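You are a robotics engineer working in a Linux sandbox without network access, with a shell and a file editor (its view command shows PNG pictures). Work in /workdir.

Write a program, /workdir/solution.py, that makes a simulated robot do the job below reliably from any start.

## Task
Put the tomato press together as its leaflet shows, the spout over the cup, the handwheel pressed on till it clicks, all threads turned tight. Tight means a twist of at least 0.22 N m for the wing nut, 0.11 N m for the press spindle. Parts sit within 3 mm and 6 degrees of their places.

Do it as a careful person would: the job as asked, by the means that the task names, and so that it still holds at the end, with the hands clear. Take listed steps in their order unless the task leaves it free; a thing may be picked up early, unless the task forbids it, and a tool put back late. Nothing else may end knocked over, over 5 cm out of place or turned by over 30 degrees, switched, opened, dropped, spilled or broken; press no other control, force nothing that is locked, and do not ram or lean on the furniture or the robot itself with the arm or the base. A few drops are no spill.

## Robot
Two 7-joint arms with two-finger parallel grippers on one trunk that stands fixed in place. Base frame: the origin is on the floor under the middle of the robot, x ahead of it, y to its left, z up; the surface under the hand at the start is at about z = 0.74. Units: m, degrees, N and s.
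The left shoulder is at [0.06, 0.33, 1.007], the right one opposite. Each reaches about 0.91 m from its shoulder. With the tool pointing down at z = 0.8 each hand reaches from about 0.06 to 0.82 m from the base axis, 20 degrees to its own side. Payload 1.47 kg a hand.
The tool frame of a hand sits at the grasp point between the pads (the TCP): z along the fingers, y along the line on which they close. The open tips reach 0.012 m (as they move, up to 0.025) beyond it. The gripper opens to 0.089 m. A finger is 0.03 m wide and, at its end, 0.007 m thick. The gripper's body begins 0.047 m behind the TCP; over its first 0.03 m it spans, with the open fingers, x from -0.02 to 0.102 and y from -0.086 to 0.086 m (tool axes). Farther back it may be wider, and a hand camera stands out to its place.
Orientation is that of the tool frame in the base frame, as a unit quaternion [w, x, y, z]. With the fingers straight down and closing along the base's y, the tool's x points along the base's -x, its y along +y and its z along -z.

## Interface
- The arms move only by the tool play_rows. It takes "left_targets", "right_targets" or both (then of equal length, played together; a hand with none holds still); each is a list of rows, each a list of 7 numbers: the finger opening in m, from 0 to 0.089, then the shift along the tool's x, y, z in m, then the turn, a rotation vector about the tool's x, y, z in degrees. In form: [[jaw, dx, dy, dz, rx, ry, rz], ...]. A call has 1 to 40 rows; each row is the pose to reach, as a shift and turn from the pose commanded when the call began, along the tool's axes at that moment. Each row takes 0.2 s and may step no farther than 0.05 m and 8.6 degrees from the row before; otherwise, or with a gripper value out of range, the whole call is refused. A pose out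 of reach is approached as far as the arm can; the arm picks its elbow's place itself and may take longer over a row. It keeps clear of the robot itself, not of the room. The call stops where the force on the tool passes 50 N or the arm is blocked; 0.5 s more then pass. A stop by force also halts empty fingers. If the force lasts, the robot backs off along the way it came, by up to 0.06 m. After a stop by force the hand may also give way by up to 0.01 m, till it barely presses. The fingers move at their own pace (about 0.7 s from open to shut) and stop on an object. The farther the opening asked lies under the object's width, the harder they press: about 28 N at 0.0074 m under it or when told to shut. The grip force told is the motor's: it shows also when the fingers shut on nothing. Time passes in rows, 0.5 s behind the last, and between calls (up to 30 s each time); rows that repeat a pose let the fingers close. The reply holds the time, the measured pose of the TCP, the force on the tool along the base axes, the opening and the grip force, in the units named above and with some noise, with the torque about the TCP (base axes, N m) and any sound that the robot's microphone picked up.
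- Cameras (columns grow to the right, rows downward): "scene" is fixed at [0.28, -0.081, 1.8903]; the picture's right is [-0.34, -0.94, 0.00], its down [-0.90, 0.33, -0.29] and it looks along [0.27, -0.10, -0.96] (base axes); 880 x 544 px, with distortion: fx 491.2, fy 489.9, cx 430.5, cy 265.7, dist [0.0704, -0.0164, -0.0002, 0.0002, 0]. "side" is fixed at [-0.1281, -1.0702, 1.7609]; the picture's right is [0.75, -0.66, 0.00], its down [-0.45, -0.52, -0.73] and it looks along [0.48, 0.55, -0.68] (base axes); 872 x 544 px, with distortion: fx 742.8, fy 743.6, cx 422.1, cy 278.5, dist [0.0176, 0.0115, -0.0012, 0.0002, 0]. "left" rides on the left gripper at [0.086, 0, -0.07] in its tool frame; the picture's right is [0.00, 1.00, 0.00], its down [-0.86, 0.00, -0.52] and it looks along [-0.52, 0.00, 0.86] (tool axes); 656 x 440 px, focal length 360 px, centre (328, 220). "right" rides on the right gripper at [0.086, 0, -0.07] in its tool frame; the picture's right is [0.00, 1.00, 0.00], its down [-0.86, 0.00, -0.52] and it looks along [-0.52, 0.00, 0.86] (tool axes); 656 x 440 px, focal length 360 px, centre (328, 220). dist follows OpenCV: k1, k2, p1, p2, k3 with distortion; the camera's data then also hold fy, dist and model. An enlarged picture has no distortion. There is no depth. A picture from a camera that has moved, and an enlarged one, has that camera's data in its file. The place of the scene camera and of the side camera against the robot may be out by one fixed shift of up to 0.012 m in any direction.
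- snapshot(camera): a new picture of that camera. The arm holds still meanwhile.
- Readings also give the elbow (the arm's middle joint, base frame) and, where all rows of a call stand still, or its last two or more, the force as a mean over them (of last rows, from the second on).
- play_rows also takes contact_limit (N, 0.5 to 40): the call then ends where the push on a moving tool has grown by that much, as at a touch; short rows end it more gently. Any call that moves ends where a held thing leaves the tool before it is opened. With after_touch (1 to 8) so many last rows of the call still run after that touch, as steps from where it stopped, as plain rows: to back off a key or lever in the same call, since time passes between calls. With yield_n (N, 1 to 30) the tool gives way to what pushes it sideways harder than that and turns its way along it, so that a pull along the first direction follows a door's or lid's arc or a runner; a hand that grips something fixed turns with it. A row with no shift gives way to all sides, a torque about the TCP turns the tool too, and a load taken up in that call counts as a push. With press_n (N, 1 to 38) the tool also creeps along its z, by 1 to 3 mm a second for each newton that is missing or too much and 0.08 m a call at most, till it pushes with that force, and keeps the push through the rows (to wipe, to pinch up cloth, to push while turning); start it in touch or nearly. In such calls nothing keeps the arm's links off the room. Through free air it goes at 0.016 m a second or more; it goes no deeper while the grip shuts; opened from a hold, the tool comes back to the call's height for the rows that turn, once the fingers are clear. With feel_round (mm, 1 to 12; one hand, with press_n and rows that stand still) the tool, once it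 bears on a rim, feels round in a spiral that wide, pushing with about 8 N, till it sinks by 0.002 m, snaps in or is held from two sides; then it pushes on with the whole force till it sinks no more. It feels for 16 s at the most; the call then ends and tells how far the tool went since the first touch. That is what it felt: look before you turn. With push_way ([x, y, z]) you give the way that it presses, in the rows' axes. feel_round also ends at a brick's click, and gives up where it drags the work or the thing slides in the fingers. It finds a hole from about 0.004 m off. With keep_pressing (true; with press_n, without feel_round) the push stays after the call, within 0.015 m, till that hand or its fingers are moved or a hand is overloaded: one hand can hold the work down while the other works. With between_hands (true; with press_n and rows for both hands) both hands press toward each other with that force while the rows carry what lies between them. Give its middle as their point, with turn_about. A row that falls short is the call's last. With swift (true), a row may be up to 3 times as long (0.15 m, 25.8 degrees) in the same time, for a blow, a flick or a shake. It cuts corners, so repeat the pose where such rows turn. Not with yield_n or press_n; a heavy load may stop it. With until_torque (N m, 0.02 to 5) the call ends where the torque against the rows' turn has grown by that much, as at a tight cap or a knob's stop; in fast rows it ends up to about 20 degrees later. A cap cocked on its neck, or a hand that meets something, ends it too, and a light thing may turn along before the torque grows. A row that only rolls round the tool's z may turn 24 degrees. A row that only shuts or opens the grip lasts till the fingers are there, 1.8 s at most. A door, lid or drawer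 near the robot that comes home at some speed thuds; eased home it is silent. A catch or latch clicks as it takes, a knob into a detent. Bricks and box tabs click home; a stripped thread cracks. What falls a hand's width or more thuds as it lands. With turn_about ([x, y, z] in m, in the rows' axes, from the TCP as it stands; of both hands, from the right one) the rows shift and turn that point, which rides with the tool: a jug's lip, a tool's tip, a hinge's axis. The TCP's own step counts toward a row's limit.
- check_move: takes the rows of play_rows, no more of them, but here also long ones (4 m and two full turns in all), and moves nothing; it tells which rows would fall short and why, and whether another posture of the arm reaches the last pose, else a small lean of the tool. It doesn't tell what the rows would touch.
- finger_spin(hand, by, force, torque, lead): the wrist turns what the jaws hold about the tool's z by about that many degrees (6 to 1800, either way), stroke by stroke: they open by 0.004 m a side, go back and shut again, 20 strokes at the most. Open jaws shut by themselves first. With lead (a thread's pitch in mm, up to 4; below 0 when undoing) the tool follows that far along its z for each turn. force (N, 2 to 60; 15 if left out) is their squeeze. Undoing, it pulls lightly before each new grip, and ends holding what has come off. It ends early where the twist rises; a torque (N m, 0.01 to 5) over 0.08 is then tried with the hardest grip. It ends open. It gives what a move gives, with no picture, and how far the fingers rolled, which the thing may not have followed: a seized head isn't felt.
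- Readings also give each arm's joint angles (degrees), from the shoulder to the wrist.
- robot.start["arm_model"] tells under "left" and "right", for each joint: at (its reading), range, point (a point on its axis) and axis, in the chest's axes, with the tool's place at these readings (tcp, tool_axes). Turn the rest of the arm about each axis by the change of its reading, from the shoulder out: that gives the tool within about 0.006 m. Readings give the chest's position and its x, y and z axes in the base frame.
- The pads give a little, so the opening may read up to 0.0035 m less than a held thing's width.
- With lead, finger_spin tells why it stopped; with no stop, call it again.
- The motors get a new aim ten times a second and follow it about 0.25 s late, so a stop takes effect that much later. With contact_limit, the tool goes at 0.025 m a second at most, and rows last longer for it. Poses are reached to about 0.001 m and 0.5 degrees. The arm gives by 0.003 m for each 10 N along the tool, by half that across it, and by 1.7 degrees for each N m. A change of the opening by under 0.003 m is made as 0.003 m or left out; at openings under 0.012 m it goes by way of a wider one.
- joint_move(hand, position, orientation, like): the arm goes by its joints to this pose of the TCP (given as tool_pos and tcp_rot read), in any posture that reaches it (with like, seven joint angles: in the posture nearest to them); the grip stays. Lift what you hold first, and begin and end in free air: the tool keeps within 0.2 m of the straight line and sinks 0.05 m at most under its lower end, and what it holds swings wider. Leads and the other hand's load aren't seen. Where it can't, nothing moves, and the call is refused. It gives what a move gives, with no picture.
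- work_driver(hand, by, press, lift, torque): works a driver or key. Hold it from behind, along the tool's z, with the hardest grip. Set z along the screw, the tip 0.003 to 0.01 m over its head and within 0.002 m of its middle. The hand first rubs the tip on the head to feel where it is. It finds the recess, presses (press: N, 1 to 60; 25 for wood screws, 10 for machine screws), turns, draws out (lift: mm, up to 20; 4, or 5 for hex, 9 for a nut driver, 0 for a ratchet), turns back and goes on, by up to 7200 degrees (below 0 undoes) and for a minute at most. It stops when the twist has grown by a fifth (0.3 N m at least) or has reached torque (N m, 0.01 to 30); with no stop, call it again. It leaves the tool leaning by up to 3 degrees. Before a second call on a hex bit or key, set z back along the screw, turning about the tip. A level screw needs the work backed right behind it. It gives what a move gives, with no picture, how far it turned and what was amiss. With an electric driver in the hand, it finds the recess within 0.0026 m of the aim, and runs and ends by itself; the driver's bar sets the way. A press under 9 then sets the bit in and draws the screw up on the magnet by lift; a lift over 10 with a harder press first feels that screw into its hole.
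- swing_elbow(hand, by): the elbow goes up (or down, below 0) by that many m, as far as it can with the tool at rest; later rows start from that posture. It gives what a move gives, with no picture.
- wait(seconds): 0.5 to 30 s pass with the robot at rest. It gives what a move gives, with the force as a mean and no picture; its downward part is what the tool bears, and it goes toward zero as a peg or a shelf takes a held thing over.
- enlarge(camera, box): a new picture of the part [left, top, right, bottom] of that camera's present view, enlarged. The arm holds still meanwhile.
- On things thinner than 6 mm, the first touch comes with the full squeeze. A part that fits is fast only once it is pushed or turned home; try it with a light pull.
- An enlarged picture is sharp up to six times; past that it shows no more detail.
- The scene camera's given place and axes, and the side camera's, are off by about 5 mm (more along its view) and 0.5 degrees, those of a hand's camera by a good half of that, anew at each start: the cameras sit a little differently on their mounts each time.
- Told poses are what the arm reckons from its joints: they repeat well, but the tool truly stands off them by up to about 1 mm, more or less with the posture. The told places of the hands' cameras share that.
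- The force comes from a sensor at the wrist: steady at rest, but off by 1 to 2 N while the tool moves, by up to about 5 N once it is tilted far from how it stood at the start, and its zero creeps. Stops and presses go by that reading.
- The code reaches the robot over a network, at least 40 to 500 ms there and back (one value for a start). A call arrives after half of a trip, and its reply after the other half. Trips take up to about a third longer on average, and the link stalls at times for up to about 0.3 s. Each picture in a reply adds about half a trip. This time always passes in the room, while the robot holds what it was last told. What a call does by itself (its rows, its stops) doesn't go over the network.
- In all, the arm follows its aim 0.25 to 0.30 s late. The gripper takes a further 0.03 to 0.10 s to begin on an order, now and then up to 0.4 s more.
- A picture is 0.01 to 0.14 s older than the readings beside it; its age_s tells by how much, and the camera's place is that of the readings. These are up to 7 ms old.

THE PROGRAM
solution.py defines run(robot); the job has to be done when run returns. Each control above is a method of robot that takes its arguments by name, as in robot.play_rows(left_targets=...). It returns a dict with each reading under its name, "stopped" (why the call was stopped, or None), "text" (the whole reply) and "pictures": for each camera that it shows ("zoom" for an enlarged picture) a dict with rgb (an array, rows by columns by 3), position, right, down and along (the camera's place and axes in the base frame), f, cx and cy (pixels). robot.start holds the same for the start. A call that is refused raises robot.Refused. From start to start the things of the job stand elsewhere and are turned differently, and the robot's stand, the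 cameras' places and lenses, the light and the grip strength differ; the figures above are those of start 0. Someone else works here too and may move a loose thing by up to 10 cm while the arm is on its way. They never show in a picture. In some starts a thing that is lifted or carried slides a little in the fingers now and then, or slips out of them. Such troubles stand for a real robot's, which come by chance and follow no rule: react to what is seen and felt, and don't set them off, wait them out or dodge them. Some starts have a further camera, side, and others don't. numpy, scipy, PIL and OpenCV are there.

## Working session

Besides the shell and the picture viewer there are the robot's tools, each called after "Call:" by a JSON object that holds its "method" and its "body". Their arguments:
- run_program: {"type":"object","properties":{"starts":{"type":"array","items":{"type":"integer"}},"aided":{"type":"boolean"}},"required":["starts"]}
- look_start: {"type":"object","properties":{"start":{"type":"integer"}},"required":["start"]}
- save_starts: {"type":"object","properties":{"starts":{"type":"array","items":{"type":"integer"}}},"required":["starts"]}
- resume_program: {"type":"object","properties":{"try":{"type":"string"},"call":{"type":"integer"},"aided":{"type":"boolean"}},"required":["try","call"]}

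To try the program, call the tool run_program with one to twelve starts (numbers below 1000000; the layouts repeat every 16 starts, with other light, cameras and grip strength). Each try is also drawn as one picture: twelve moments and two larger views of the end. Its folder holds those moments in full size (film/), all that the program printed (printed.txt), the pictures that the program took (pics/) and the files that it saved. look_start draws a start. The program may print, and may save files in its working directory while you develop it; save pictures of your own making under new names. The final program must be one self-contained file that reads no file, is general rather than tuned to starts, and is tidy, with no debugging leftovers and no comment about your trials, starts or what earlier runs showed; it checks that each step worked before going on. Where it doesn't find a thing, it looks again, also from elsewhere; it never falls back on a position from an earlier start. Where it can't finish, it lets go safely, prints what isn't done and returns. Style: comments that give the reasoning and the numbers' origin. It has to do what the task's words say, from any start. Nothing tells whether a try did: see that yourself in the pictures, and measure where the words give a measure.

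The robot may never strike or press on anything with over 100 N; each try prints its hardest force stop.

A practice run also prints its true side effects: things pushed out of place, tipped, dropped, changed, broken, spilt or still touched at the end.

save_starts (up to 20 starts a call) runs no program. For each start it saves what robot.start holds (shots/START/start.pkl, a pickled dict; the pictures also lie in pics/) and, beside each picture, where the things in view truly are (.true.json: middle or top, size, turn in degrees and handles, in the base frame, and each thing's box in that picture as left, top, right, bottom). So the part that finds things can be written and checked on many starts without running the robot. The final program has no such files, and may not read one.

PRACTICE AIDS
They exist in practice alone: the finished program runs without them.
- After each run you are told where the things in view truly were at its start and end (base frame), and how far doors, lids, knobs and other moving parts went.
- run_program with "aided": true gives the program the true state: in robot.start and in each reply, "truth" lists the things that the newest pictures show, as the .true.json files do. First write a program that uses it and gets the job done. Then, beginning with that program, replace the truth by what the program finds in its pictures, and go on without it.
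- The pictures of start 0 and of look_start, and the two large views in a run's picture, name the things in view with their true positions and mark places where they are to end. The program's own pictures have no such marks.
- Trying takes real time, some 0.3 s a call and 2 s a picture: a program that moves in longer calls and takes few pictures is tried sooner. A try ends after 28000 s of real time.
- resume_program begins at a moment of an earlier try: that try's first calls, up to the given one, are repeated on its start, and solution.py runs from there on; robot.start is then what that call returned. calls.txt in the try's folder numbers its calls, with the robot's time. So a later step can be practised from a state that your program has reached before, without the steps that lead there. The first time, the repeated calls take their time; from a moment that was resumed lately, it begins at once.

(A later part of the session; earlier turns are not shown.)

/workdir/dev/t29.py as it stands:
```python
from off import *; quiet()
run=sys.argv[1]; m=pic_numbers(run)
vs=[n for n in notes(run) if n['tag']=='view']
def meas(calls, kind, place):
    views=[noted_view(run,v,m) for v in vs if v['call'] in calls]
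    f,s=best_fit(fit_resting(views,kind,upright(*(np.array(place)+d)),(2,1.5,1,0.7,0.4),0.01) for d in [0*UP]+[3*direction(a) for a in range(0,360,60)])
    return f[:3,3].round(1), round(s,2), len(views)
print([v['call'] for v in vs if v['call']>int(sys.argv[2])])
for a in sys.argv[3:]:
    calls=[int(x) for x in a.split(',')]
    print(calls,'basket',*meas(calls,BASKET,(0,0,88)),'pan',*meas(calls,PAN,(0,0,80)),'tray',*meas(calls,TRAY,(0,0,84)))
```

View /workdir/pics/m.png

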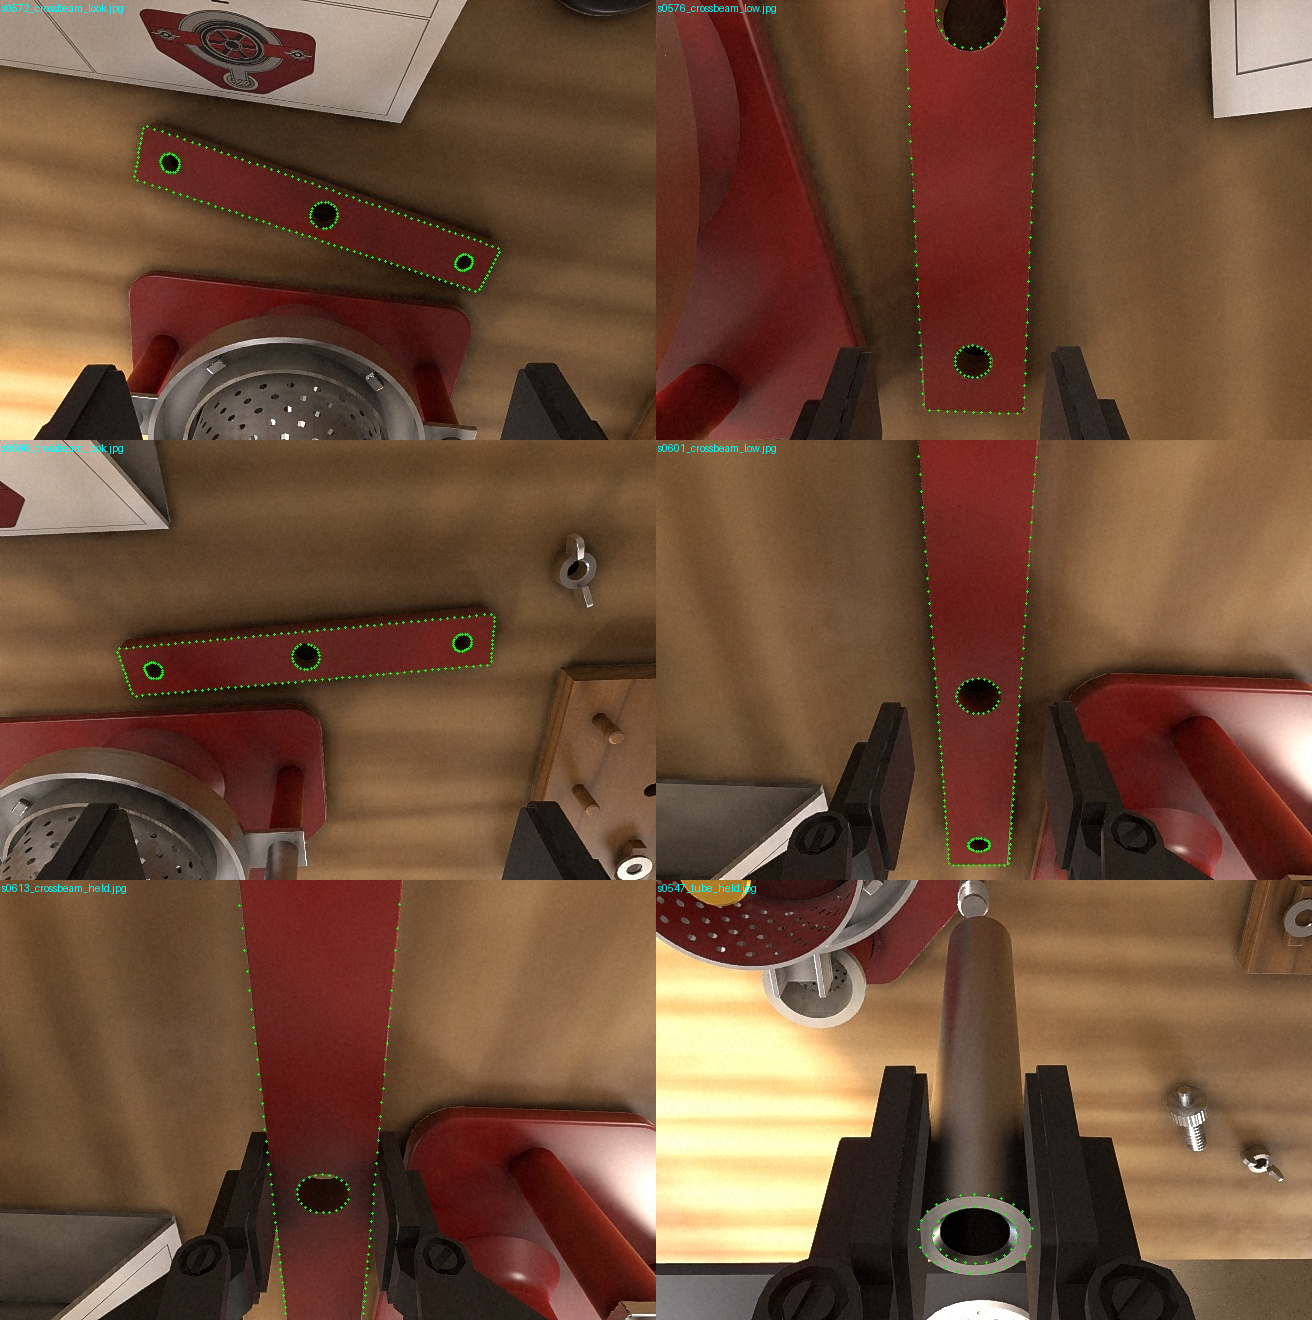

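```bash
cd /workdir; cat src/e_plan.py
```

```text
# ---------------------------------------------------------------------------------------------
# Planning. Once the base is found, the world frame is its frame: x away from the robot, y along
# the line of the rods.
# ---------------------------------------------------------------------------------------------
WORK_AREA = (-40, -50), np.array([420, 640])   # middle and half sizes of the bench, as far as the hands reach
LIFT = 35.0      # this much higher, the fingers are clear of the part in any grip
RELEASE = 5.0    # the jaws open by this much to let go
FIRST_TURN = 15  # a threaded part has to be turned at least this far either way of its goal before it is let go
MOST_TILT = 63   # of the fingers; any flatter, and the wrist would come down on the table
EASY = 6.0       # a plan of this cost, from tilt, stretch and tight room, is good enough not to look for a detour
# The wall behind the table, and room for whatever the neighbours keep on either side.
SURROUNDINGS = [block((390, 600), (-2000, 2000), (0, 1500)), block((-200, 400), (600, 2000), (0, 130)),
                block((130, 400), (-2000, -610), (0, 330))]
ROOM = [block((-460, 400), (-2000, 590), (-100, 0)), *SURROUNDINGS]


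class Obstacles:
    def __init__(self, parts, solids=()):
        solids = [*solids, *((part.pose @ solid[0], *solid[1:]) for part in parts for solid in part.kind.solids)]
        frames, self.half, self.radius, self.bore = (np.array(column, float) for column in zip(*solids))
        self.frames = inv(frames)

    def clearance(self, balls):
        """The least distance between any of the balls (x, y, z, radius) and any solid."""
        local = self.frames[:, :3, :3] @ balls[:, :3].T + self.frames[:, :3, 3:]
        x, y, z = (abs(local) - self.half[..., None]).transpose(1, 0, 2)

        def combined(a, b):
            return np.hypot(np.maximum(a, 0), np.maximum(b, 0)) + np.minimum(np.maximum(a, b), 0)

        across = np.maximum(combined(x, y) - self.radius[:, None], self.bore[:, None] - np.hypot(x, y))
        return (combined(across, z) - balls[:, 3]).min()


@dataclass
class Move:
    cost: float
    hand: 'Hand'
    grip: Grip
    start: np.ndarray         # the part's pose when taken and when put down, each turned about
    goal: np.ndarray = None   # its own axis the way that suits the hand
    drag: tuple = None        # length and turn, if the part is slid rather than carried
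    aside: bool = False       # it only goes to another place on the table


def alike(kind, frame):
    """All the poses in which the part is the same as at `frame`, in steps of 15 degrees for round ones."""
    ends = [frame, frame @ pose(2 * kind.middle, (0, 180, 0))] if kind is TUBE else [frame]
    return np.array([end @ upright(yaw=yaw) for end in ends for yaw in range(0, 360, kind.repeat or 15)])


def turned_rests(kind, rest, step=None):
    """The rest pose at all yaws that differ; by default in steps that move the part's far points by 3 mm."""
    span = 360 if 3 < lean_of(rest) < 177 else kind.repeat or 1
    return [upright(yaw=yaw) @ rest for yaw in np.arange(0, span, step or min(10, np.degrees(3 / kind.radius)))]


def holdable(grip, frames, opening):
    """Those poses of a part in which the fingers point down, more or less, and stay 1 mm off the table."""
    balls, rows = gripper_balls(opening, tip_length(grip.width)), frames[:, 2] @ grip.tool
    lowest = (rows[:, :3] @ balls[:, :3].T - balls[:, 3]).min(1) + rows[:, 3]
    return frames[(rows[:, 2] < -np.cos(np.radians(MOST_TILT))) & (lowest > 1)]


def easiest(hand, kind, grip, frames, opening, hover, others, budget, spin=0):
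    """Of the poses `frames` of a part, the one where the hand holds it most easily, and can also
    turn it by `spin` either way: (cost, pose) or None."""
    ranked = []
    for frame in holdable(grip, frames, opening):
        tools = [frame @ grip.tool, *(frame @ upright(yaw=angle) @ grip.tool for angle in (spin, -spin) if spin)]
        slack = min(hand.reach_left(raised(tool, height)) for tool in tools for height in (0, hover))
        twist = max(abs(hand.twist(tool)) for tool in tools)
        if slack > 2 and twist < 150:
            cost = 4 * (1 + tools[0][2, 2]) + max(0, 1 - slack / 25) ** 2 + (twist / 200) ** 2
            ranked.append((cost + EASY * hand.mishaps_at(tools[0]), frame, tools))
    gripper, best = gripper_balls(opening, tip_length(grip.width)), None
    for cost, frame, tools in sorted(ranked, key=lambda entry: entry[0]):
        if cost >= budget:
            break
        balls = np.vstack([placed_balls(tool, gripper) for tool in tools])
        postures = [hand.posture(tool) for tool in tools] if others.clearance(balls) > 0.5 else [None]
        if any(joints is None for joints in postures):
            continue
        arm_room = min(others.clearance(hand.arm_balls(joints)) for joints in postures)
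        # Where the sixth joint nears 0 the wrist's axes line up, and small moves wind them up.
        cost += 2 * max(0, 1 - arm_room / 30) ** 2 + 2 * max(0, 1 - min(joints[5] for joints in postures) / 25)
        if arm_room > 10 and cost < budget:
            # The way in and out is straight up, and the pan and the beam overhang what lies beside the press.
            room = others.clearance(np.vstack([balls + (0, 0, height, 0) for height in range(0, 130, 10)]))
            cost += 2 * max(0, 1 - room / 8) ** 2
            if room > 0.5 and cost < budget:
                best, budget = (cost, frame), cost
    return best


def ways_to_take(hands, part, grips, obstacles):
    """The easiest moves without a goal for each grip and hand, the easiest first."""
    kind, moves = part.kind, []
    starts = alike(kind, part.pose)
    itself = Obstacles([Part(kind, np.eye(4))])   # known to a few tenths of a mm, like the table
    grips = [grip for grip in grips if len(holdable(grip, starts, grip.gap)) and itself.clearance(grip.balls()) > 0.7]
    for grip, hand in itertools.product(sorted(grips, key=lambda grip: grip.cost), hands):
        # Ways far worse than the best can still be the only ones that suit the goal, but there is a limit.
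        budget = min([move.cost + 8 for move in moves] + [20]) - grip.cost
        take = easiest(hand, kind, grip, starts, grip.gap, LIFT, obstacles, budget)
        if take:
            moves.append(Move(grip.cost + take[0], hand, grip, take[1]))
    return sorted(moves, key=lambda move: move.cost)


def completed(takes, kind, goals, hover, obstacles, spin=0):
    """The easiest of `takes` that can also lower the part from `hover` above one of `goals`, or None."""
    best, goals = None, np.vstack([alike(kind, goal) for goal in goals])
    for take in takes:
        budget = (best.cost if best else 25) - take.cost
        put = budget > 0 and easiest(take.hand, kind, take.grip, goals, take.grip.width + RELEASE, hover, obstacles,
                                     budget, spin)
        if put:
            best = Move(take.cost + put[0], take.hand, take.grip, take.start, put[1])
    return best


def plan_move(hands, part, goals, hover, others):
    """The easiest way for one hand to take the part and mount it, or None."""
    obstacles, grips = Obstacles(others, SURROUNDINGS), [grip for grip in part.kind.grips if grip.final]
    spin = FIRST_TURN if part.kind in (NUT, SPINDLE) else 0
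    return completed(ways_to_take(hands, part, grips, obstacles), part.kind, goals, hover, obstacles, spin)


def free_spots(kind, rest, obstacles):
    """Places on the table between the robot and the press for a part lying like this: (cost, pose), the best first."""
    spots = []
    for x, y, frame in itertools.product(range(-290, -60, 30), range(-450, 451, 30), turned_rests(kind, rest, 45)):
        spot = shifted(frame, (x, y, 0))
        room = obstacles.clearance(placed_balls(spot, kind.outline) * (1, 1, 0, 1) + (0, 0, 5, 0))
        if room > 15:
            spots.append((max(0, 60 - room) / 20 + np.hypot(x + 220, y) / 200, spot))
    return sorted(spots, key=lambda entry: entry[0])


def loose_grips(part):
    """Grips at any tilt along those of the part's waists that lie within 12 degrees of level."""
    grips = []
    for place, width in part.kind.waists:
        place = part.pose @ place
        if abs(place[2, 1]) < 0.2:
            places = [inv(part.pose) @ upright(*place[:3, 3], heading(place[:3, 1]) + side) for side in (90, -90)]
            grips += pinches(places, width, width + 14, (8.5, 6, 4), (-45, -30, -15, 0, 15, 30, 45, 55, 62), -1, 1.0)
    return grips


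def plan_stopover(hands, part, goals, hover, others, twice=True):
    """A move to a free spot of the table that brings the part nearer to being mounted, or None.

    It serves to change hands, to trade a cramped or far-reaching grip for a proper one, or to stand a
    fallen part up. Where that fails, it lays the part so that a second such move can do it."""
    kind, obstacles = part.kind, Obstacles(others, SURROUNDINGS)
    takes, fallen = ways_to_take(hands, part, kind.grips + loose_grips(part), obstacles), lean_of(part.pose)
    for second in (False, True)[:1 + twice] if takes else ():
        for lean in [lean for lean in kind.rests if not second or lean > 45]:
            best, rest = None, kind.lying(lean)
            # If the fingers touch down before the part does, it may drop by a few mm.
            fitting = [take for take in takes if len(holdable(take.grip, alike(kind, raised(rest, 6)), take.grip.gap))]
            for cost, spot in free_spots(kind, rest, obstacles)[:60 if twice and not second else 16] if fitting else ():
                there = completed(fitting, kind, [raised(spot, 6)], LIFT, obstacles)
                if not there:
                    continue
                plan = functools.partial(plan_stopover, twice=False) if second else plan_move
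                onward = plan(hands, Part(kind, spot), goals, hover, others)
                if onward or lean < fallen - 35 and not second:
                    there.cost += cost + (onward.cost if onward else EASY)
                    there.goal, there.aside = raised(there.goal, -6), True
                    best = there if best is None or there.cost < best.cost else best
                if best and (second or best.cost < takes[0].cost + cost + EASY + 5 * (fallen > 45)):
                    break
            if best:
                return best
    return None


def trailing(take, length, turn):
    """The beam's poses as its gripped end is drawn `length` mm, `turn` degrees off its axis, and it swings in behind."""
    end = take.start @ upright(0, take.grip.tool[1, 3])
    way = upright(yaw=turn)[:3, :3] @ unit(end[:3, 3] - take.start[:3, 3])
    return [shifted(end @ upright(yaw=turn * share), way * length * share) @ inv(end) @ take.start
            for share in np.linspace(0, 1, int(length / 15))[1:]]


def plan_drag(hands, part, goals, hover, others):
    """A way to slide the beam out of a gap, to where a hand can take it by its middle, or None."""
    obstacles = Obstacles(others, SURROUNDINGS)
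    takes = ways_to_take(hands, part, BEAM_DRAGS, obstacles)
    # The best grip at either end for either hand: the others would meet the same things on the way.
    takes = {(take.hand, round(take.start[1, 1] * np.sign(take.grip.tool[1, 3]))): take for take in takes[::-1]}.values()
    best = None
    for take, turn, length in itertools.product(takes, (0, 15, -15, 30, -30, 45, -45), (120, 170, 240, 320)):
        hand, grip, cost = take.hand, take.grip, take.cost + length / 300
        path = trailing(take, length, turn)
        balls = np.vstack([BEAM.outline, grip.balls()])
        if best and cost > best.cost or min(hand.reach_left(frame @ grip.tool) for frame in path) < 2:
            continue
        room = min(obstacles.clearance(placed_balls(frame, balls)) - min(5, k) for k, frame in enumerate(path))
        joints = [hand.posture(frame @ grip.tool) for frame in path[::2]] if room > 0 else [None]
        if all(q is not None and obstacles.clearance(hand.arm_balls(q)) > 15 for q in joints):
            onward = plan_move(hands, Part(BEAM, path[-1]), goals, hover, others)
            if onward and (best is None or cost + onward.cost < best.cost):
                best = Move(cost + onward.cost, hand, grip, take.start, path[-1], (length, turn), True)
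    return best


def plan_next(hands, part, goals, hover, others):
    """The next move with this part: straight to its place, or aside first if that is easier. None if there is neither."""
    moves = []
    for planner in (plan_move, plan_drag, plan_stopover) if part.kind is BEAM else (plan_move, plan_stopover):
        if all(move.cost > EASY and not move.aside for move in moves):
            moves += filter(None, [planner(hands, part, goals, hover, others)])
    return min(moves, key=lambda move: move.cost + 2 * move.aside, default=None)
```

```bash
cd /workdir; cat src/f_hand.py
```

```text
# ---------------------------------------------------------------------------------------------
# One arm: its moves and its pictures.
# ---------------------------------------------------------------------------------------------
OPEN = 89.0
CLUTTER_TOP = 150.0   # over all that lies loose: a tube in the rack ends at 126
SWING_HEIGHT = 360.0  # a move by the joints may sink by 50 mm, and the highest thing, the leaflet, ends at 286


class Trouble(Exception):
    """Something did not go as planned; the message says what was seen or felt."""


class FellShort(Trouble):
    """An arm has not got to where it was sent."""


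def between(start, end, pace):
    """Poses along a straight line, `pace` mm and 7.5 degrees apart at most (a row may turn by 8.6)."""
    step = inv(start) @ end
    count = int(np.ceil(max(norm(step[:3, 3]) / pace, norm(turn_vector(step)) / 7.5, 0.5)))
    return [start @ pose(step[:3, 3] * k / count, turn_vector(step) * k / count) for k in range(1, count + 1)]


def aimed_at(point, distance, turn, above_axis=0.0):
    """The tool pose with this orientation that has `point` in the picture's middle, or so many degrees over it."""
    ray = pose(turn=(above_axis, 0, 0))[:3, 2]
    return shifted(pose(turn=turn[:3, :3]), point - turn[:3, :3] @ apply(CAMERA_MOUNT, distance * ray))


class Hand:
    """One arm with its gripper and camera. Its poses are in the world frame."""

    def __init__(self, robot, side):
        self.robot, self.side = robot, side
        self.sign = 1 if side == 'left' else -1
        self.to_world = np.eye(4)       # from the frame that this arm's readings are in
        self.mount_error = np.eye(4)    # from the camera's true pose to its told one
        self.table_colour = np.zeros(3)
        self.jaws = OPEN                # the opening asked for
        self.load = np.zeros((0, 4))    # what it holds, as balls in the tool frame
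        self.heard = ''                 # the sounds told in its replies
        self.mishaps = []               # poses at which a grip or a fit has failed
        picture = robot.start['pictures'][side]
        self.focal, self.size = picture['f'], np.array(picture['rgb'].shape[1::-1])
        self.read(robot.start)

    def read(self, reply):
        def reading(name):
            return np.array(reply[f'{self.side}_{name}'], float)

        self.told = pose(from_metres(reading('tool_pos')), Rotation.from_quat(np.roll(reading('tcp_rot'), -1)).as_matrix())
        self.joints, self.opening = reading('joint angles'), float(reading('width')) * 1000
        self.force, self.torque = reading('ft_force'), reading('ft_torque')
        self.squeezes = reading('gripper_force') > 1.2   # idle jaws read 0.2 N, the lightest grip 2.5
        self.heard += str(reply.get('heard', ''))
        self.reply = reply  #DBG
        return reply.get('stopped')

    @property
    def pose(self):
        return self.to_world @ self.told

    @property
    def shoulder(self):
        return apply(self.to_world, SHOULDERS[self.side])

    @property
    def home(self):
        """Out to its own side, off the table and out of the other arm's way."""
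        return self.to_world @ shifted(tool_turn(50 * self.sign), (250, 560 * self.sign, 360))

    def reach_left(self, tool):
        return reach_left(self.side, inv(self.to_world) @ tool)

    def posture(self, tool):
        return posture(self.side, inv(self.to_world) @ tool)

    def bearing(self, point):
        return heading(point - self.shoulder)

    def twist(self, tool):
        """About what the last joint has to turn by; it ends at 175, where the camera faces the shoulder."""
        return wrap(heading(tool[:3, 1]) + 90 - self.bearing(tool[:3, 3]))

    def mishaps_at(self, tool):
        changes = [inv(mishap) @ tool for mishap in self.mishaps]
        return sum(norm(change[:3, 3]) < 20 and norm(turn_vector(change)) < 25 for change in changes)

    def arm_balls(self, joints):
        return placed_balls(self.to_world, arm_balls(self.side, joints))

    def balls(self):
        return np.vstack([gripper_balls(round(self.opening), round(tip_length(self.opening))), self.load])

    def within_reach(self, tool, slack=10):
        """The pose, drawn toward the shoulder till the arm has that much stretch left."""
        for _ in range(20):
            missing = slack - self.reach_left(tool)
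            if missing > 0.1:
                tool = shifted(tool, -missing * direction(self.bearing(tool[:3, 3])))
        return tool

    def over(self, tips, opening, roll=0.0):
        """The pose with the finger tips at this point and the fingers down, rolled clockwise by `roll`.
        At the top of the press the arm is at full stretch, and may have to lean them out by a few degrees."""
        for lean in np.arange(0, 20, 0.5):
            tool = pose(tips + 4 * UP) @ tool_turn(self.bearing(tips), lean) @ upright(z=4 - tip_length(opening), yaw=roll)
            if self.reach_left(tool) > 6:
                break
        return tool

    def play(self, rows, **options):
        """Play rows of (shift, turn) along the tool's axes. Returns why the robot stopped, or None."""
        rows = [[self.jaws / 1000, *np.divide(row[:3], 1000), *row[3:]] for row in rows]
        stopped = self.read(self.robot.play_rows(**{f'{self.side}_targets': np.array(rows).tolist()}, **options))
        if stopped and 'changed by' not in stopped and 'torque' not in stopped: log('STOP', stopped[:200], self.force)  #DBG
        if stopped and 'left the tool' in stopped:
            log(stopped[:80], 'of', len(rows), 'at', self.pose[:3, 3].round())  #DBG
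            raise Trouble(f'the part slipped out of the {self.side} hand')
        return stopped

    def rest(self, rows, **options):
        return self.play(np.zeros((rows, 6)), **options)

    def pushing(self, force, way=-UP):
        """The options that keep up a push, by default straight down."""
        return dict(press_n=force, push_way=(way @ self.pose[:3, :3]).tolist())

    def holds(self, width):
        """The pads give by up to 3.5 mm; on nothing the jaws close by all the 8 mm that they are told to."""
        return self.squeezes and max(1.5, width - 4) < self.opening < width + 3

    def move(self, *goals, pace=40, hold=0, **options):
        """Go straight from pose to pose, `pace` mm a row, and rest for `hold` rows.

        Rows count from the pose last commanded. Reckoning them from the measured pose instead takes
        out whatever the arm has sagged or stuck by."""
        poses = [step for a, b in zip((self.pose, *goals), goals) for step in between(a, b, pace)] + [goals[-1]] * hold
        for first in range(0, len(poses), 22):   # so a call turns by less than half a turn
            if first and norm((self.pose - poses[first - 1])[:3, 3]) > 9:
                raise FellShort(f'the {self.side} arm fell short of its path')
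            steps = inv(self.pose) @ np.array(poses[first:first + 22])
            stopped = self.play([(*step[:3, 3], *turn_vector(step)) for step in steps], **options)
            if stopped:
                return stopped
        return None

    def go(self, *goals, **how):
        """A move through free air, where any stop is trouble."""
        stopped = self.move(*goals, **how)
        if stopped:
            raise Trouble(f'the {self.side} arm stopped: {stopped}')

    def settle(self, goal, pace=10, within=0.35):
        """Get to a pose nearby as exactly as the joints' friction lets it: to about 0.3 mm."""
        for _ in range(3):
            self.go(goal, pace=pace, hold=2)
            miss = inv(goal) @ self.pose
            if max(norm(miss[:3, 3]), 1.4 * norm(turn_vector(miss))) < within:
                return
        if norm(miss[:3, 3]) > 2.5:
            raise Trouble(f'the {self.side} arm stays {norm(miss[:3, 3]):.0f} mm off its aim')

    def roll(self, angle, pace=22.5, **options):
        """Roll clockwise about the tool's axis; such rows may turn by 24 degrees."""
        angles = np.linspace(0, angle, int(abs(angle) / (pace + 0.1)) + 2)[1:]
        return self.play([(0, 0, 0, 0, 0, each) for each in (*angles, angle)], **options)

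    def tighten(self, torque):
        """Roll on by up to 48 degrees, till the torque reads this much. Under load single readings
        scatter by 0.06 N m, so a high one is checked against three more."""
        for _ in range(16):
            self.roll(3)
            readings = [self.torque[2]]
            while np.mean(readings) > torque:
                if len(readings) == 4:
                    log('  tightened', readings)  #DBG
                    return True
                self.rest(1)
                readings.append(self.torque[2])
            log('  tighten', readings)  #DBG
        return False

    def set_jaws(self, opening):
        self.jaws = float(np.clip(opening, 0, OPEN))
        self.rest(2)

    def loosen(self):
        """Let go of whatever the jaws squeeze."""
        if self.squeezes or self.jaws < self.opening - 1:
            self.set_jaws(self.opening + RELEASE)

    def swing_to(self, goal):
        """Go by the joints, into the posture that the plans assume."""
        told, joints = inv(self.to_world) @ goal, self.posture(goal)
        self.read(self.robot.joint_move(
            hand=self.side, position=((told[:3, 3] + TABLE_Z * UP) / 1000).tolist(), like=joints.tolist(),
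            orientation=np.roll(Rotation.from_matrix(told[:3, :3]).as_quat(), 1).tolist()))

    def mind_elbow(self, goal, obstacles):
        """Rows let the elbow drift aside. Raise it if the forearm would then come close to something at `goal`."""
        balls = placed_balls(pose((goal - self.pose)[:3, 3]), self.arm_balls(self.joints))
        if obstacles.clearance(balls) < 35:
            self.read(self.robot.swing_elbow(hand=self.side, by=0.15))
            log(f'  elbow {obstacles.clearance(balls):.0f} ->', obstacles.clearance(placed_balls(pose((goal - self.pose)[:3, 3]), self.arm_balls(self.joints))), self.joints, self.posture(self.pose))  #DBG

    def arc(self, start, end, pace):
        """Poses from one to the other that circle the shoulder and keep the last joint off its end."""
        def polar(tool):
            offset = tool[:3, 3] - self.shoulder
            local = upright(yaw=-heading(offset)) @ tool
            swing = unit(np.cross(-UP, local[:3, 2])) * (180 - lean_of(local))
            return np.array([heading(offset), norm(offset[:2]), offset[2], yaw_of(pose(turn=-swing) @ local), *swing])

        a, b = polar(start), polar(end)
        change = b - a
        length = np.hypot(np.radians(change[0]) * max(a[1], b[1]), norm(change[1:3]))
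        count = int(np.ceil(max(length / pace, (abs(change[0] + change[3]) + norm(change[4:])) / 7, 0.5)))
        return [pose(self.shoulder) @ upright(yaw=p[0]) @ pose((p[1], 0, p[2]), p[4:]) @ tool_turn(p[3])
                for p in np.linspace(a, b, count + 1)[1:]]

    def route(self, goal, obstacles):
        """Up, across and down to `goal`, at the lowest height that passes everything by 25 mm."""
        start, balls, pace = self.pose, self.balls(), 30 if len(self.load) else 38
        ends = [placed_balls(tool, balls) for tool in (start, goal)]
        floor = max(start[2, 3], goal[2, 3])
        if norm((goal - start)[:2, 3]) > 100:
            # Things may have been moved since they were seen, so long ways lead over all of them.
            floor = max(floor, *(CLUTTER_TOP + tool[2, 3] - end[:, 2].min() for tool, end in zip((start, goal), ends)))
        slack = min(10, self.reach_left(start), self.reach_left(goal))
        paths = []
        for height in np.arange(floor, floor + 300, 25):
            corners = [start, *(raised(tool, height - tool[2, 3]) for tool in (start, goal)), goal]
            path = [self.within_reach(tool, slack) for a, b in zip(corners, corners[1:]) if not np.allclose(a, b)
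                    for tool in self.arc(a, b, pace)]
            lack = 0.0
            for tool in path:
                # Straight over either end the way is as free as the end itself, however tight that is.
                here = placed_balls(tool, balls)
                margin = min(25, *(norm((here - end)[:, :2]).max() - 3 for end in ends))
                if margin > 0:
                    joints = self.posture(tool)
                    here = here if joints is None else np.vstack([here, self.arm_balls(joints)])
                    lack = max(lack, margin / 2 + max(margin - 12.5, 0) - obstacles.clearance(here))
            paths.append((lack, path))
            if not lack:
                break
        lack, path = min(paths, key=lambda entry: entry[0])
        if lack > 20:
            raise Trouble(f'there is no free way for the {self.side} arm')
        self.lack = lack  #DBG
        return (*path, goal)

    def unwind(self, goal, obstacles):
        """Rise, and go by the joints to a pose high up on the way to `goal`."""
        height = SWING_HEIGHT + max(0, (self.pose[2, 3] - placed_balls(self.pose, self.load)[:, 2]).max(initial=0))
        self.go(*self.route(self.within_reach(raised(self.pose, max(0, height - self.pose[2, 3]))), obstacles))
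        bearing, distance = self.bearing(goal[:3, 3]), norm((goal[:3, 3] - self.shoulder)[:2])
        place = (*(self.shoulder + max(distance, 350) * direction(bearing))[:2], height)
        log('  unwind', self.joints.round())  #DBG
        with contextlib.suppress(self.robot.Refused):   # if the joints find no way, rows may still do
            self.swing_to(self.within_reach(shifted(tool_turn(bearing), place), 50))

    def travel(self, goal, obstacles, feel=False):
        """Go to `goal`. With `feel` it goes slowly and stops at a touch, in case a thing has been put in its way.

        Where two joints line up, rows wind them against each other. That lays the elbow aside and ends at a
        joint's stop, so it is undone in time, if possible while the hand is empty, or else once it has come to that."""
        wound = max(abs(self.joints[2]), abs(self.joints[4]) - 30) > (100 if len(self.load) else 50)
        for unwinding in (wound, True):
            if unwinding:
                self.unwind(goal, obstacles)
            with contextlib.suppress(FellShort):
                self.go(*self.route(goal, obstacles), hold=1, **(dict(contact_limit=8) if feel else {}))
                log(f'  travel {self.side} {goal[:3, 3].round()} lack {self.lack:.0f} miss {(self.pose - goal)[:3, 3].round(1)} slack {self.reach_left(goal):.0f} elbow {forward(self.side, self.joints)[0][2, 3]:.0f}/{0 if self.posture(goal) is None else forward(self.side, self.posture(goal))[0][2, 3]:.0f} armroom {obstacles.clearance(self.arm_balls(self.joints)):.0f} q {self.joints.round().astype(int)}')  #DBG
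                if norm((self.pose - goal)[:3, 3]) < 12:
                    return
            log('  SHORT', self.joints.round())  #DBG
        raise FellShort(f'the {self.side} arm fell short of its goal')

    def picture(self, box=None):
        if box is None:
            return View(self.robot.snapshot(camera=self.side)['pictures'][self.side], self)
        return View(self.robot.enlarge(camera=self.side, box=[int(edge) for edge in box])['pictures']['zoom'], self)

    def close_up(self, points, margin):
        """An enlarged picture of these points and `margin` mm round them; past 6 times it gains nothing."""
        local = apply(inv(self.pose @ CAMERA_MOUNT), points)
        depth = np.maximum(local[:, 2:], 20)
        low, high = (np.clip((local[:, :2] + side * margin) / depth * self.focal + self.size / 2, 0, self.size)
                     for side in (-1, 1))
        low, high = low.min(0), high.max(0)
        size = self.size * np.clip(((high - low) / self.size).max(), 1 / 6, 1)
        corner = np.clip((low + high - size) / 2, 0, self.size - size)
        return self.picture([*corner, *(corner + size)])

    def quarters(self):
        """The whole view in four enlarged pictures, which overlap so that no rim is lost on a seam."""
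        size = 0.54 * self.size
        corners = np.array([(0, 0), (1, 0), (0, 1), (1, 1)]) * (self.size - size)
        return [self.picture([*corner, *(corner + size)]) for corner in corners]
```

```bash
cd /workdir/dev
for s in 112 113 114 115 117 118 119 120 121; do c=$(grep 'mounted crossbeam' ../runs/035_start$s/log.txt | tail -1 | sed 's/^\[\([0-9]*\)\].*/\1/'); t=$(grep 'mounted tray' ../runs/035_start$s/log.txt | tail -1 | sed 's/^\[\([0-9]*\)\].*/\1/'); echo -n "$s "; python3 t29.py 035_start$s 9000 $((t-4)),$t $((c-4)),$c | tail -2; done; grep -h -E 'mounted (tray|pan|basket|plate)' ../runs/035_start*/log.txt | awk '{$1="";print}' | sort
```

```text
112 [292, 296] basket [ 3.8  0.1 88. ] 0.16 2 pan [-0.9 -1.1 80. ] 0.87 2 tray [-1.1 -1.3 84. ] 0.93 2
[583, 587] basket [-0.6  0.4 88. ] 0.66 2 pan [-1.2 -0.9 80. ] 0.4 2 tray [-0.8 -0.1 84. ] 0.39 2
113 [271, 275] basket [ 1.2 -1.6 88. ] 0.15 2 pan [ 1.1  1.2 80. ] 0.84 2 tray [ 1.2  0.7 84. ] 0.87 2
[615, 619] basket [ 0.2 -0.  88. ] 0.62 2 pan [ 1.1  1.2 80. ] 0.39 2 tray [-2.  -2.7 84. ] 0.31 2
114 [286, 290] basket [-1.2  3.4 88. ] 0.2 2 pan [ 0.9 -1.2 80. ] 0.85 2 tray [ 0.2 -1.1 84. ] 0.85 2
[540, 544] basket [ 0.4  0.4 88. ] 0.63 2 pan [ 0.9 -1.1 80. ] 0.39 2 tray [ 0.2 -0.6 84. ] 0.41 2
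115 [321, 325] basket [-2.1 -2.6 88. ] 0.21 2 pan [-0.3 -1.  80. ] 0.75 2 tray [-1.5 -1.2 84. ] 0.85 2
[643, 647] basket [ 0.3  0.2 88. ] 0.5 2 pan [-0.1 -0.8 80. ] 0.31 2 tray [-0.7 -0.4 84. ] 0.35 2
117 [276, 280] basket [ 1.1  3.  88. ] 0.25 2 pan [-0.1 -0.8 80. ] 0.67 2 tray [ 0.7 -1.  84. ] 0.84 2
[569, 573] basket [-0.6 -0.5 88. ] 0.53 2 pan [-0.2 -0.4 80. ] 0.29 2 tray [ 0.4 -0.8 84. ] 0.28 2
118 [284, 288] basket [-0.2  0.2 88. ] 0.19 2 pan [-0.8 -1.2 80. ] 0.69 2 tray [-1.3 -0.3 84. ] 0.83 2
[624, 628] basket [ 0.5  0.3 88. ] 0.58 2 pan [-0.4 -0.5 80. ] 0.32 2 tray [-0.5  0.1 84. ] 0.35 2
119 [306, 310] basket [-0.6  0.3 88. ] 0.19 2 pan [-0.5 -0.8 80. ] 0.82 2 tray [-0.5 -0.8 84. ] 0.88 2
[597, 601] basket [-0.6 -0.3 88. ] 0.67 2 pan [-0.5 -1.1 80. ] 0.43 2 tray [-0.4 -1.1 84. ] 0.47 2
120 [287, 291] basket [ 3.1  0.6 88. ] 0.19 2 pan [-0.8  1.3 80. ] 0.79 2 tray [-0.6  1.  84. ] 0.81 2
[566, 570] basket [-0.4  0.1 88. ] 0.56 2 pan [-0.9  1.2 80. ] 0.36 2 tray [-0.7  0.9 84. ] 0.33 2
121 [304, 308] basket [ 1.9 -2.6 88. ] 0.15 2 pan [-0.4  0.8 80. ] 0.77 2 tray [-0.2  0.9 84. ] 0.82 2
[580, 584] basket [ 0.   0.4 88. ] 0.5 2 pan [ 0.1  1.5 80. ] 0.32 2 tray [ 0.3  0.7 84. ] 0.27 2
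 mounted basket share 0.69 off [-0.6 -0.2 0.7] yaw 0.0
 mounted basket share 0.70 off [0.1 0.4 0.1] yaw 0.0
 mounted basket share 0.73 off [0.1 0.1 0.2] yaw 0.0
 mounted basket share 0.74 off [-0. 1.1 0.1] yaw 0.0
 mounted basket share 0.77 off [ 0.3 -0.2 0.4] yaw 0.0
 mounted basket share 0.78 off [-0.9 -0.3 0.3] yaw 0.0
 mounted basket share 0.78 off [0.1 0.6 0.3] yaw 0.0
 mounted basket share 0.79 off [0.7 0.4 0.2] yaw 0.0
 mounted basket share 0.80 off [0.1 0.1 0.2] yaw 0.0
 mounted basket share 0.84 off [-0.9 0.2 0.1] yaw 0.0
 mounted pan share 0.58 off [ 0.4 -0.2 0.5] yaw -0.1
 mounted pan share 0.63 off [ 0.8 -0.7 1.2] yaw 0.2
 mounted pan share 0.63 off [ 1.1 -0.5 0.2] yaw -0.1
 mounted pan share 0.70 off [ 1. -0.5 0.3] yaw 0.0
 mounted pan share 0.73 off [ 0.4 -0.3 0.4] yaw -0.1
 mounted pan share 0.74 off [ 0.8 -0.4 0.2] yaw -0.1
 mounted pan share 0.74 off [-0.5 0.3 0.7] yaw 0.0
 mounted pan share 0.75 off [ 0. -0. 0.3] yaw -0.0
 mounted pan share 0.79 off [-0.1 -0.4 0.4] yaw -0.1
 mounted pan share 0.83 off [ 0.5 -0.5 0.7] yaw -0.1
 mounted plate share 0.72 off [ 0.3 -0.6 0.2] yaw 0.0
 mounted plate share 0.74 off [-0. 0.2 -0.3] yaw 0.0
 mounted plate share 0.79 off [ 0.9 0.1 -0. ] yaw 0.0
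 mounted plate share 0.81 off [0.2 0.3 0.2] yaw 0.0
 mounted plate share 0.82 off [ 0.5 0. -0.3] yaw 0.0
 mounted plate share 0.82 off [ 0.9 -0.2 0.4] yaw 0.0
 mounted plate share 0.82 off [-0.1 -0.4 -0. ] yaw 0.0
 mounted plate share 0.83 off [ 1.1 -0.3 0.3] yaw 0.0
 mounted plate share 0.83 off [0.5 0.3 0.2] yaw 0.0
 mounted plate share 0.83 off [0.6 0.5 0.1] yaw 0.0
 mounted tray share 0.44 off [0.5 1.6 1.5] yaw 0.0
 mounted tray share 0.78 off [-0.6 1. 0.2] yaw 0.0
 mounted tray share 0.82 off [-0.2 0.9 0.1] yaw 0.0
 mounted tray share 0.83 off [-1.2 -0.3 0.5] yaw 0.0
 mounted tray share 0.84 off [ 0.7 -1.1 0.3] yaw 0.0
 mounted tray share 0.85 off [ 0.2 -1.1 0.2] yaw 0.0
 mounted tray share 0.85 off [-1.5 -1.2 -0. ] yaw 0.0
 mounted tray share 0.87 off [ 1.2 0.7 -0. ] yaw 0.0
 mounted tray share 0.88 off [-0.5 -0.8 0.1] yaw 0.0
 mounted tray share 0.92 off [-1.1 -1.3 -0.2] yaw 0.0
```

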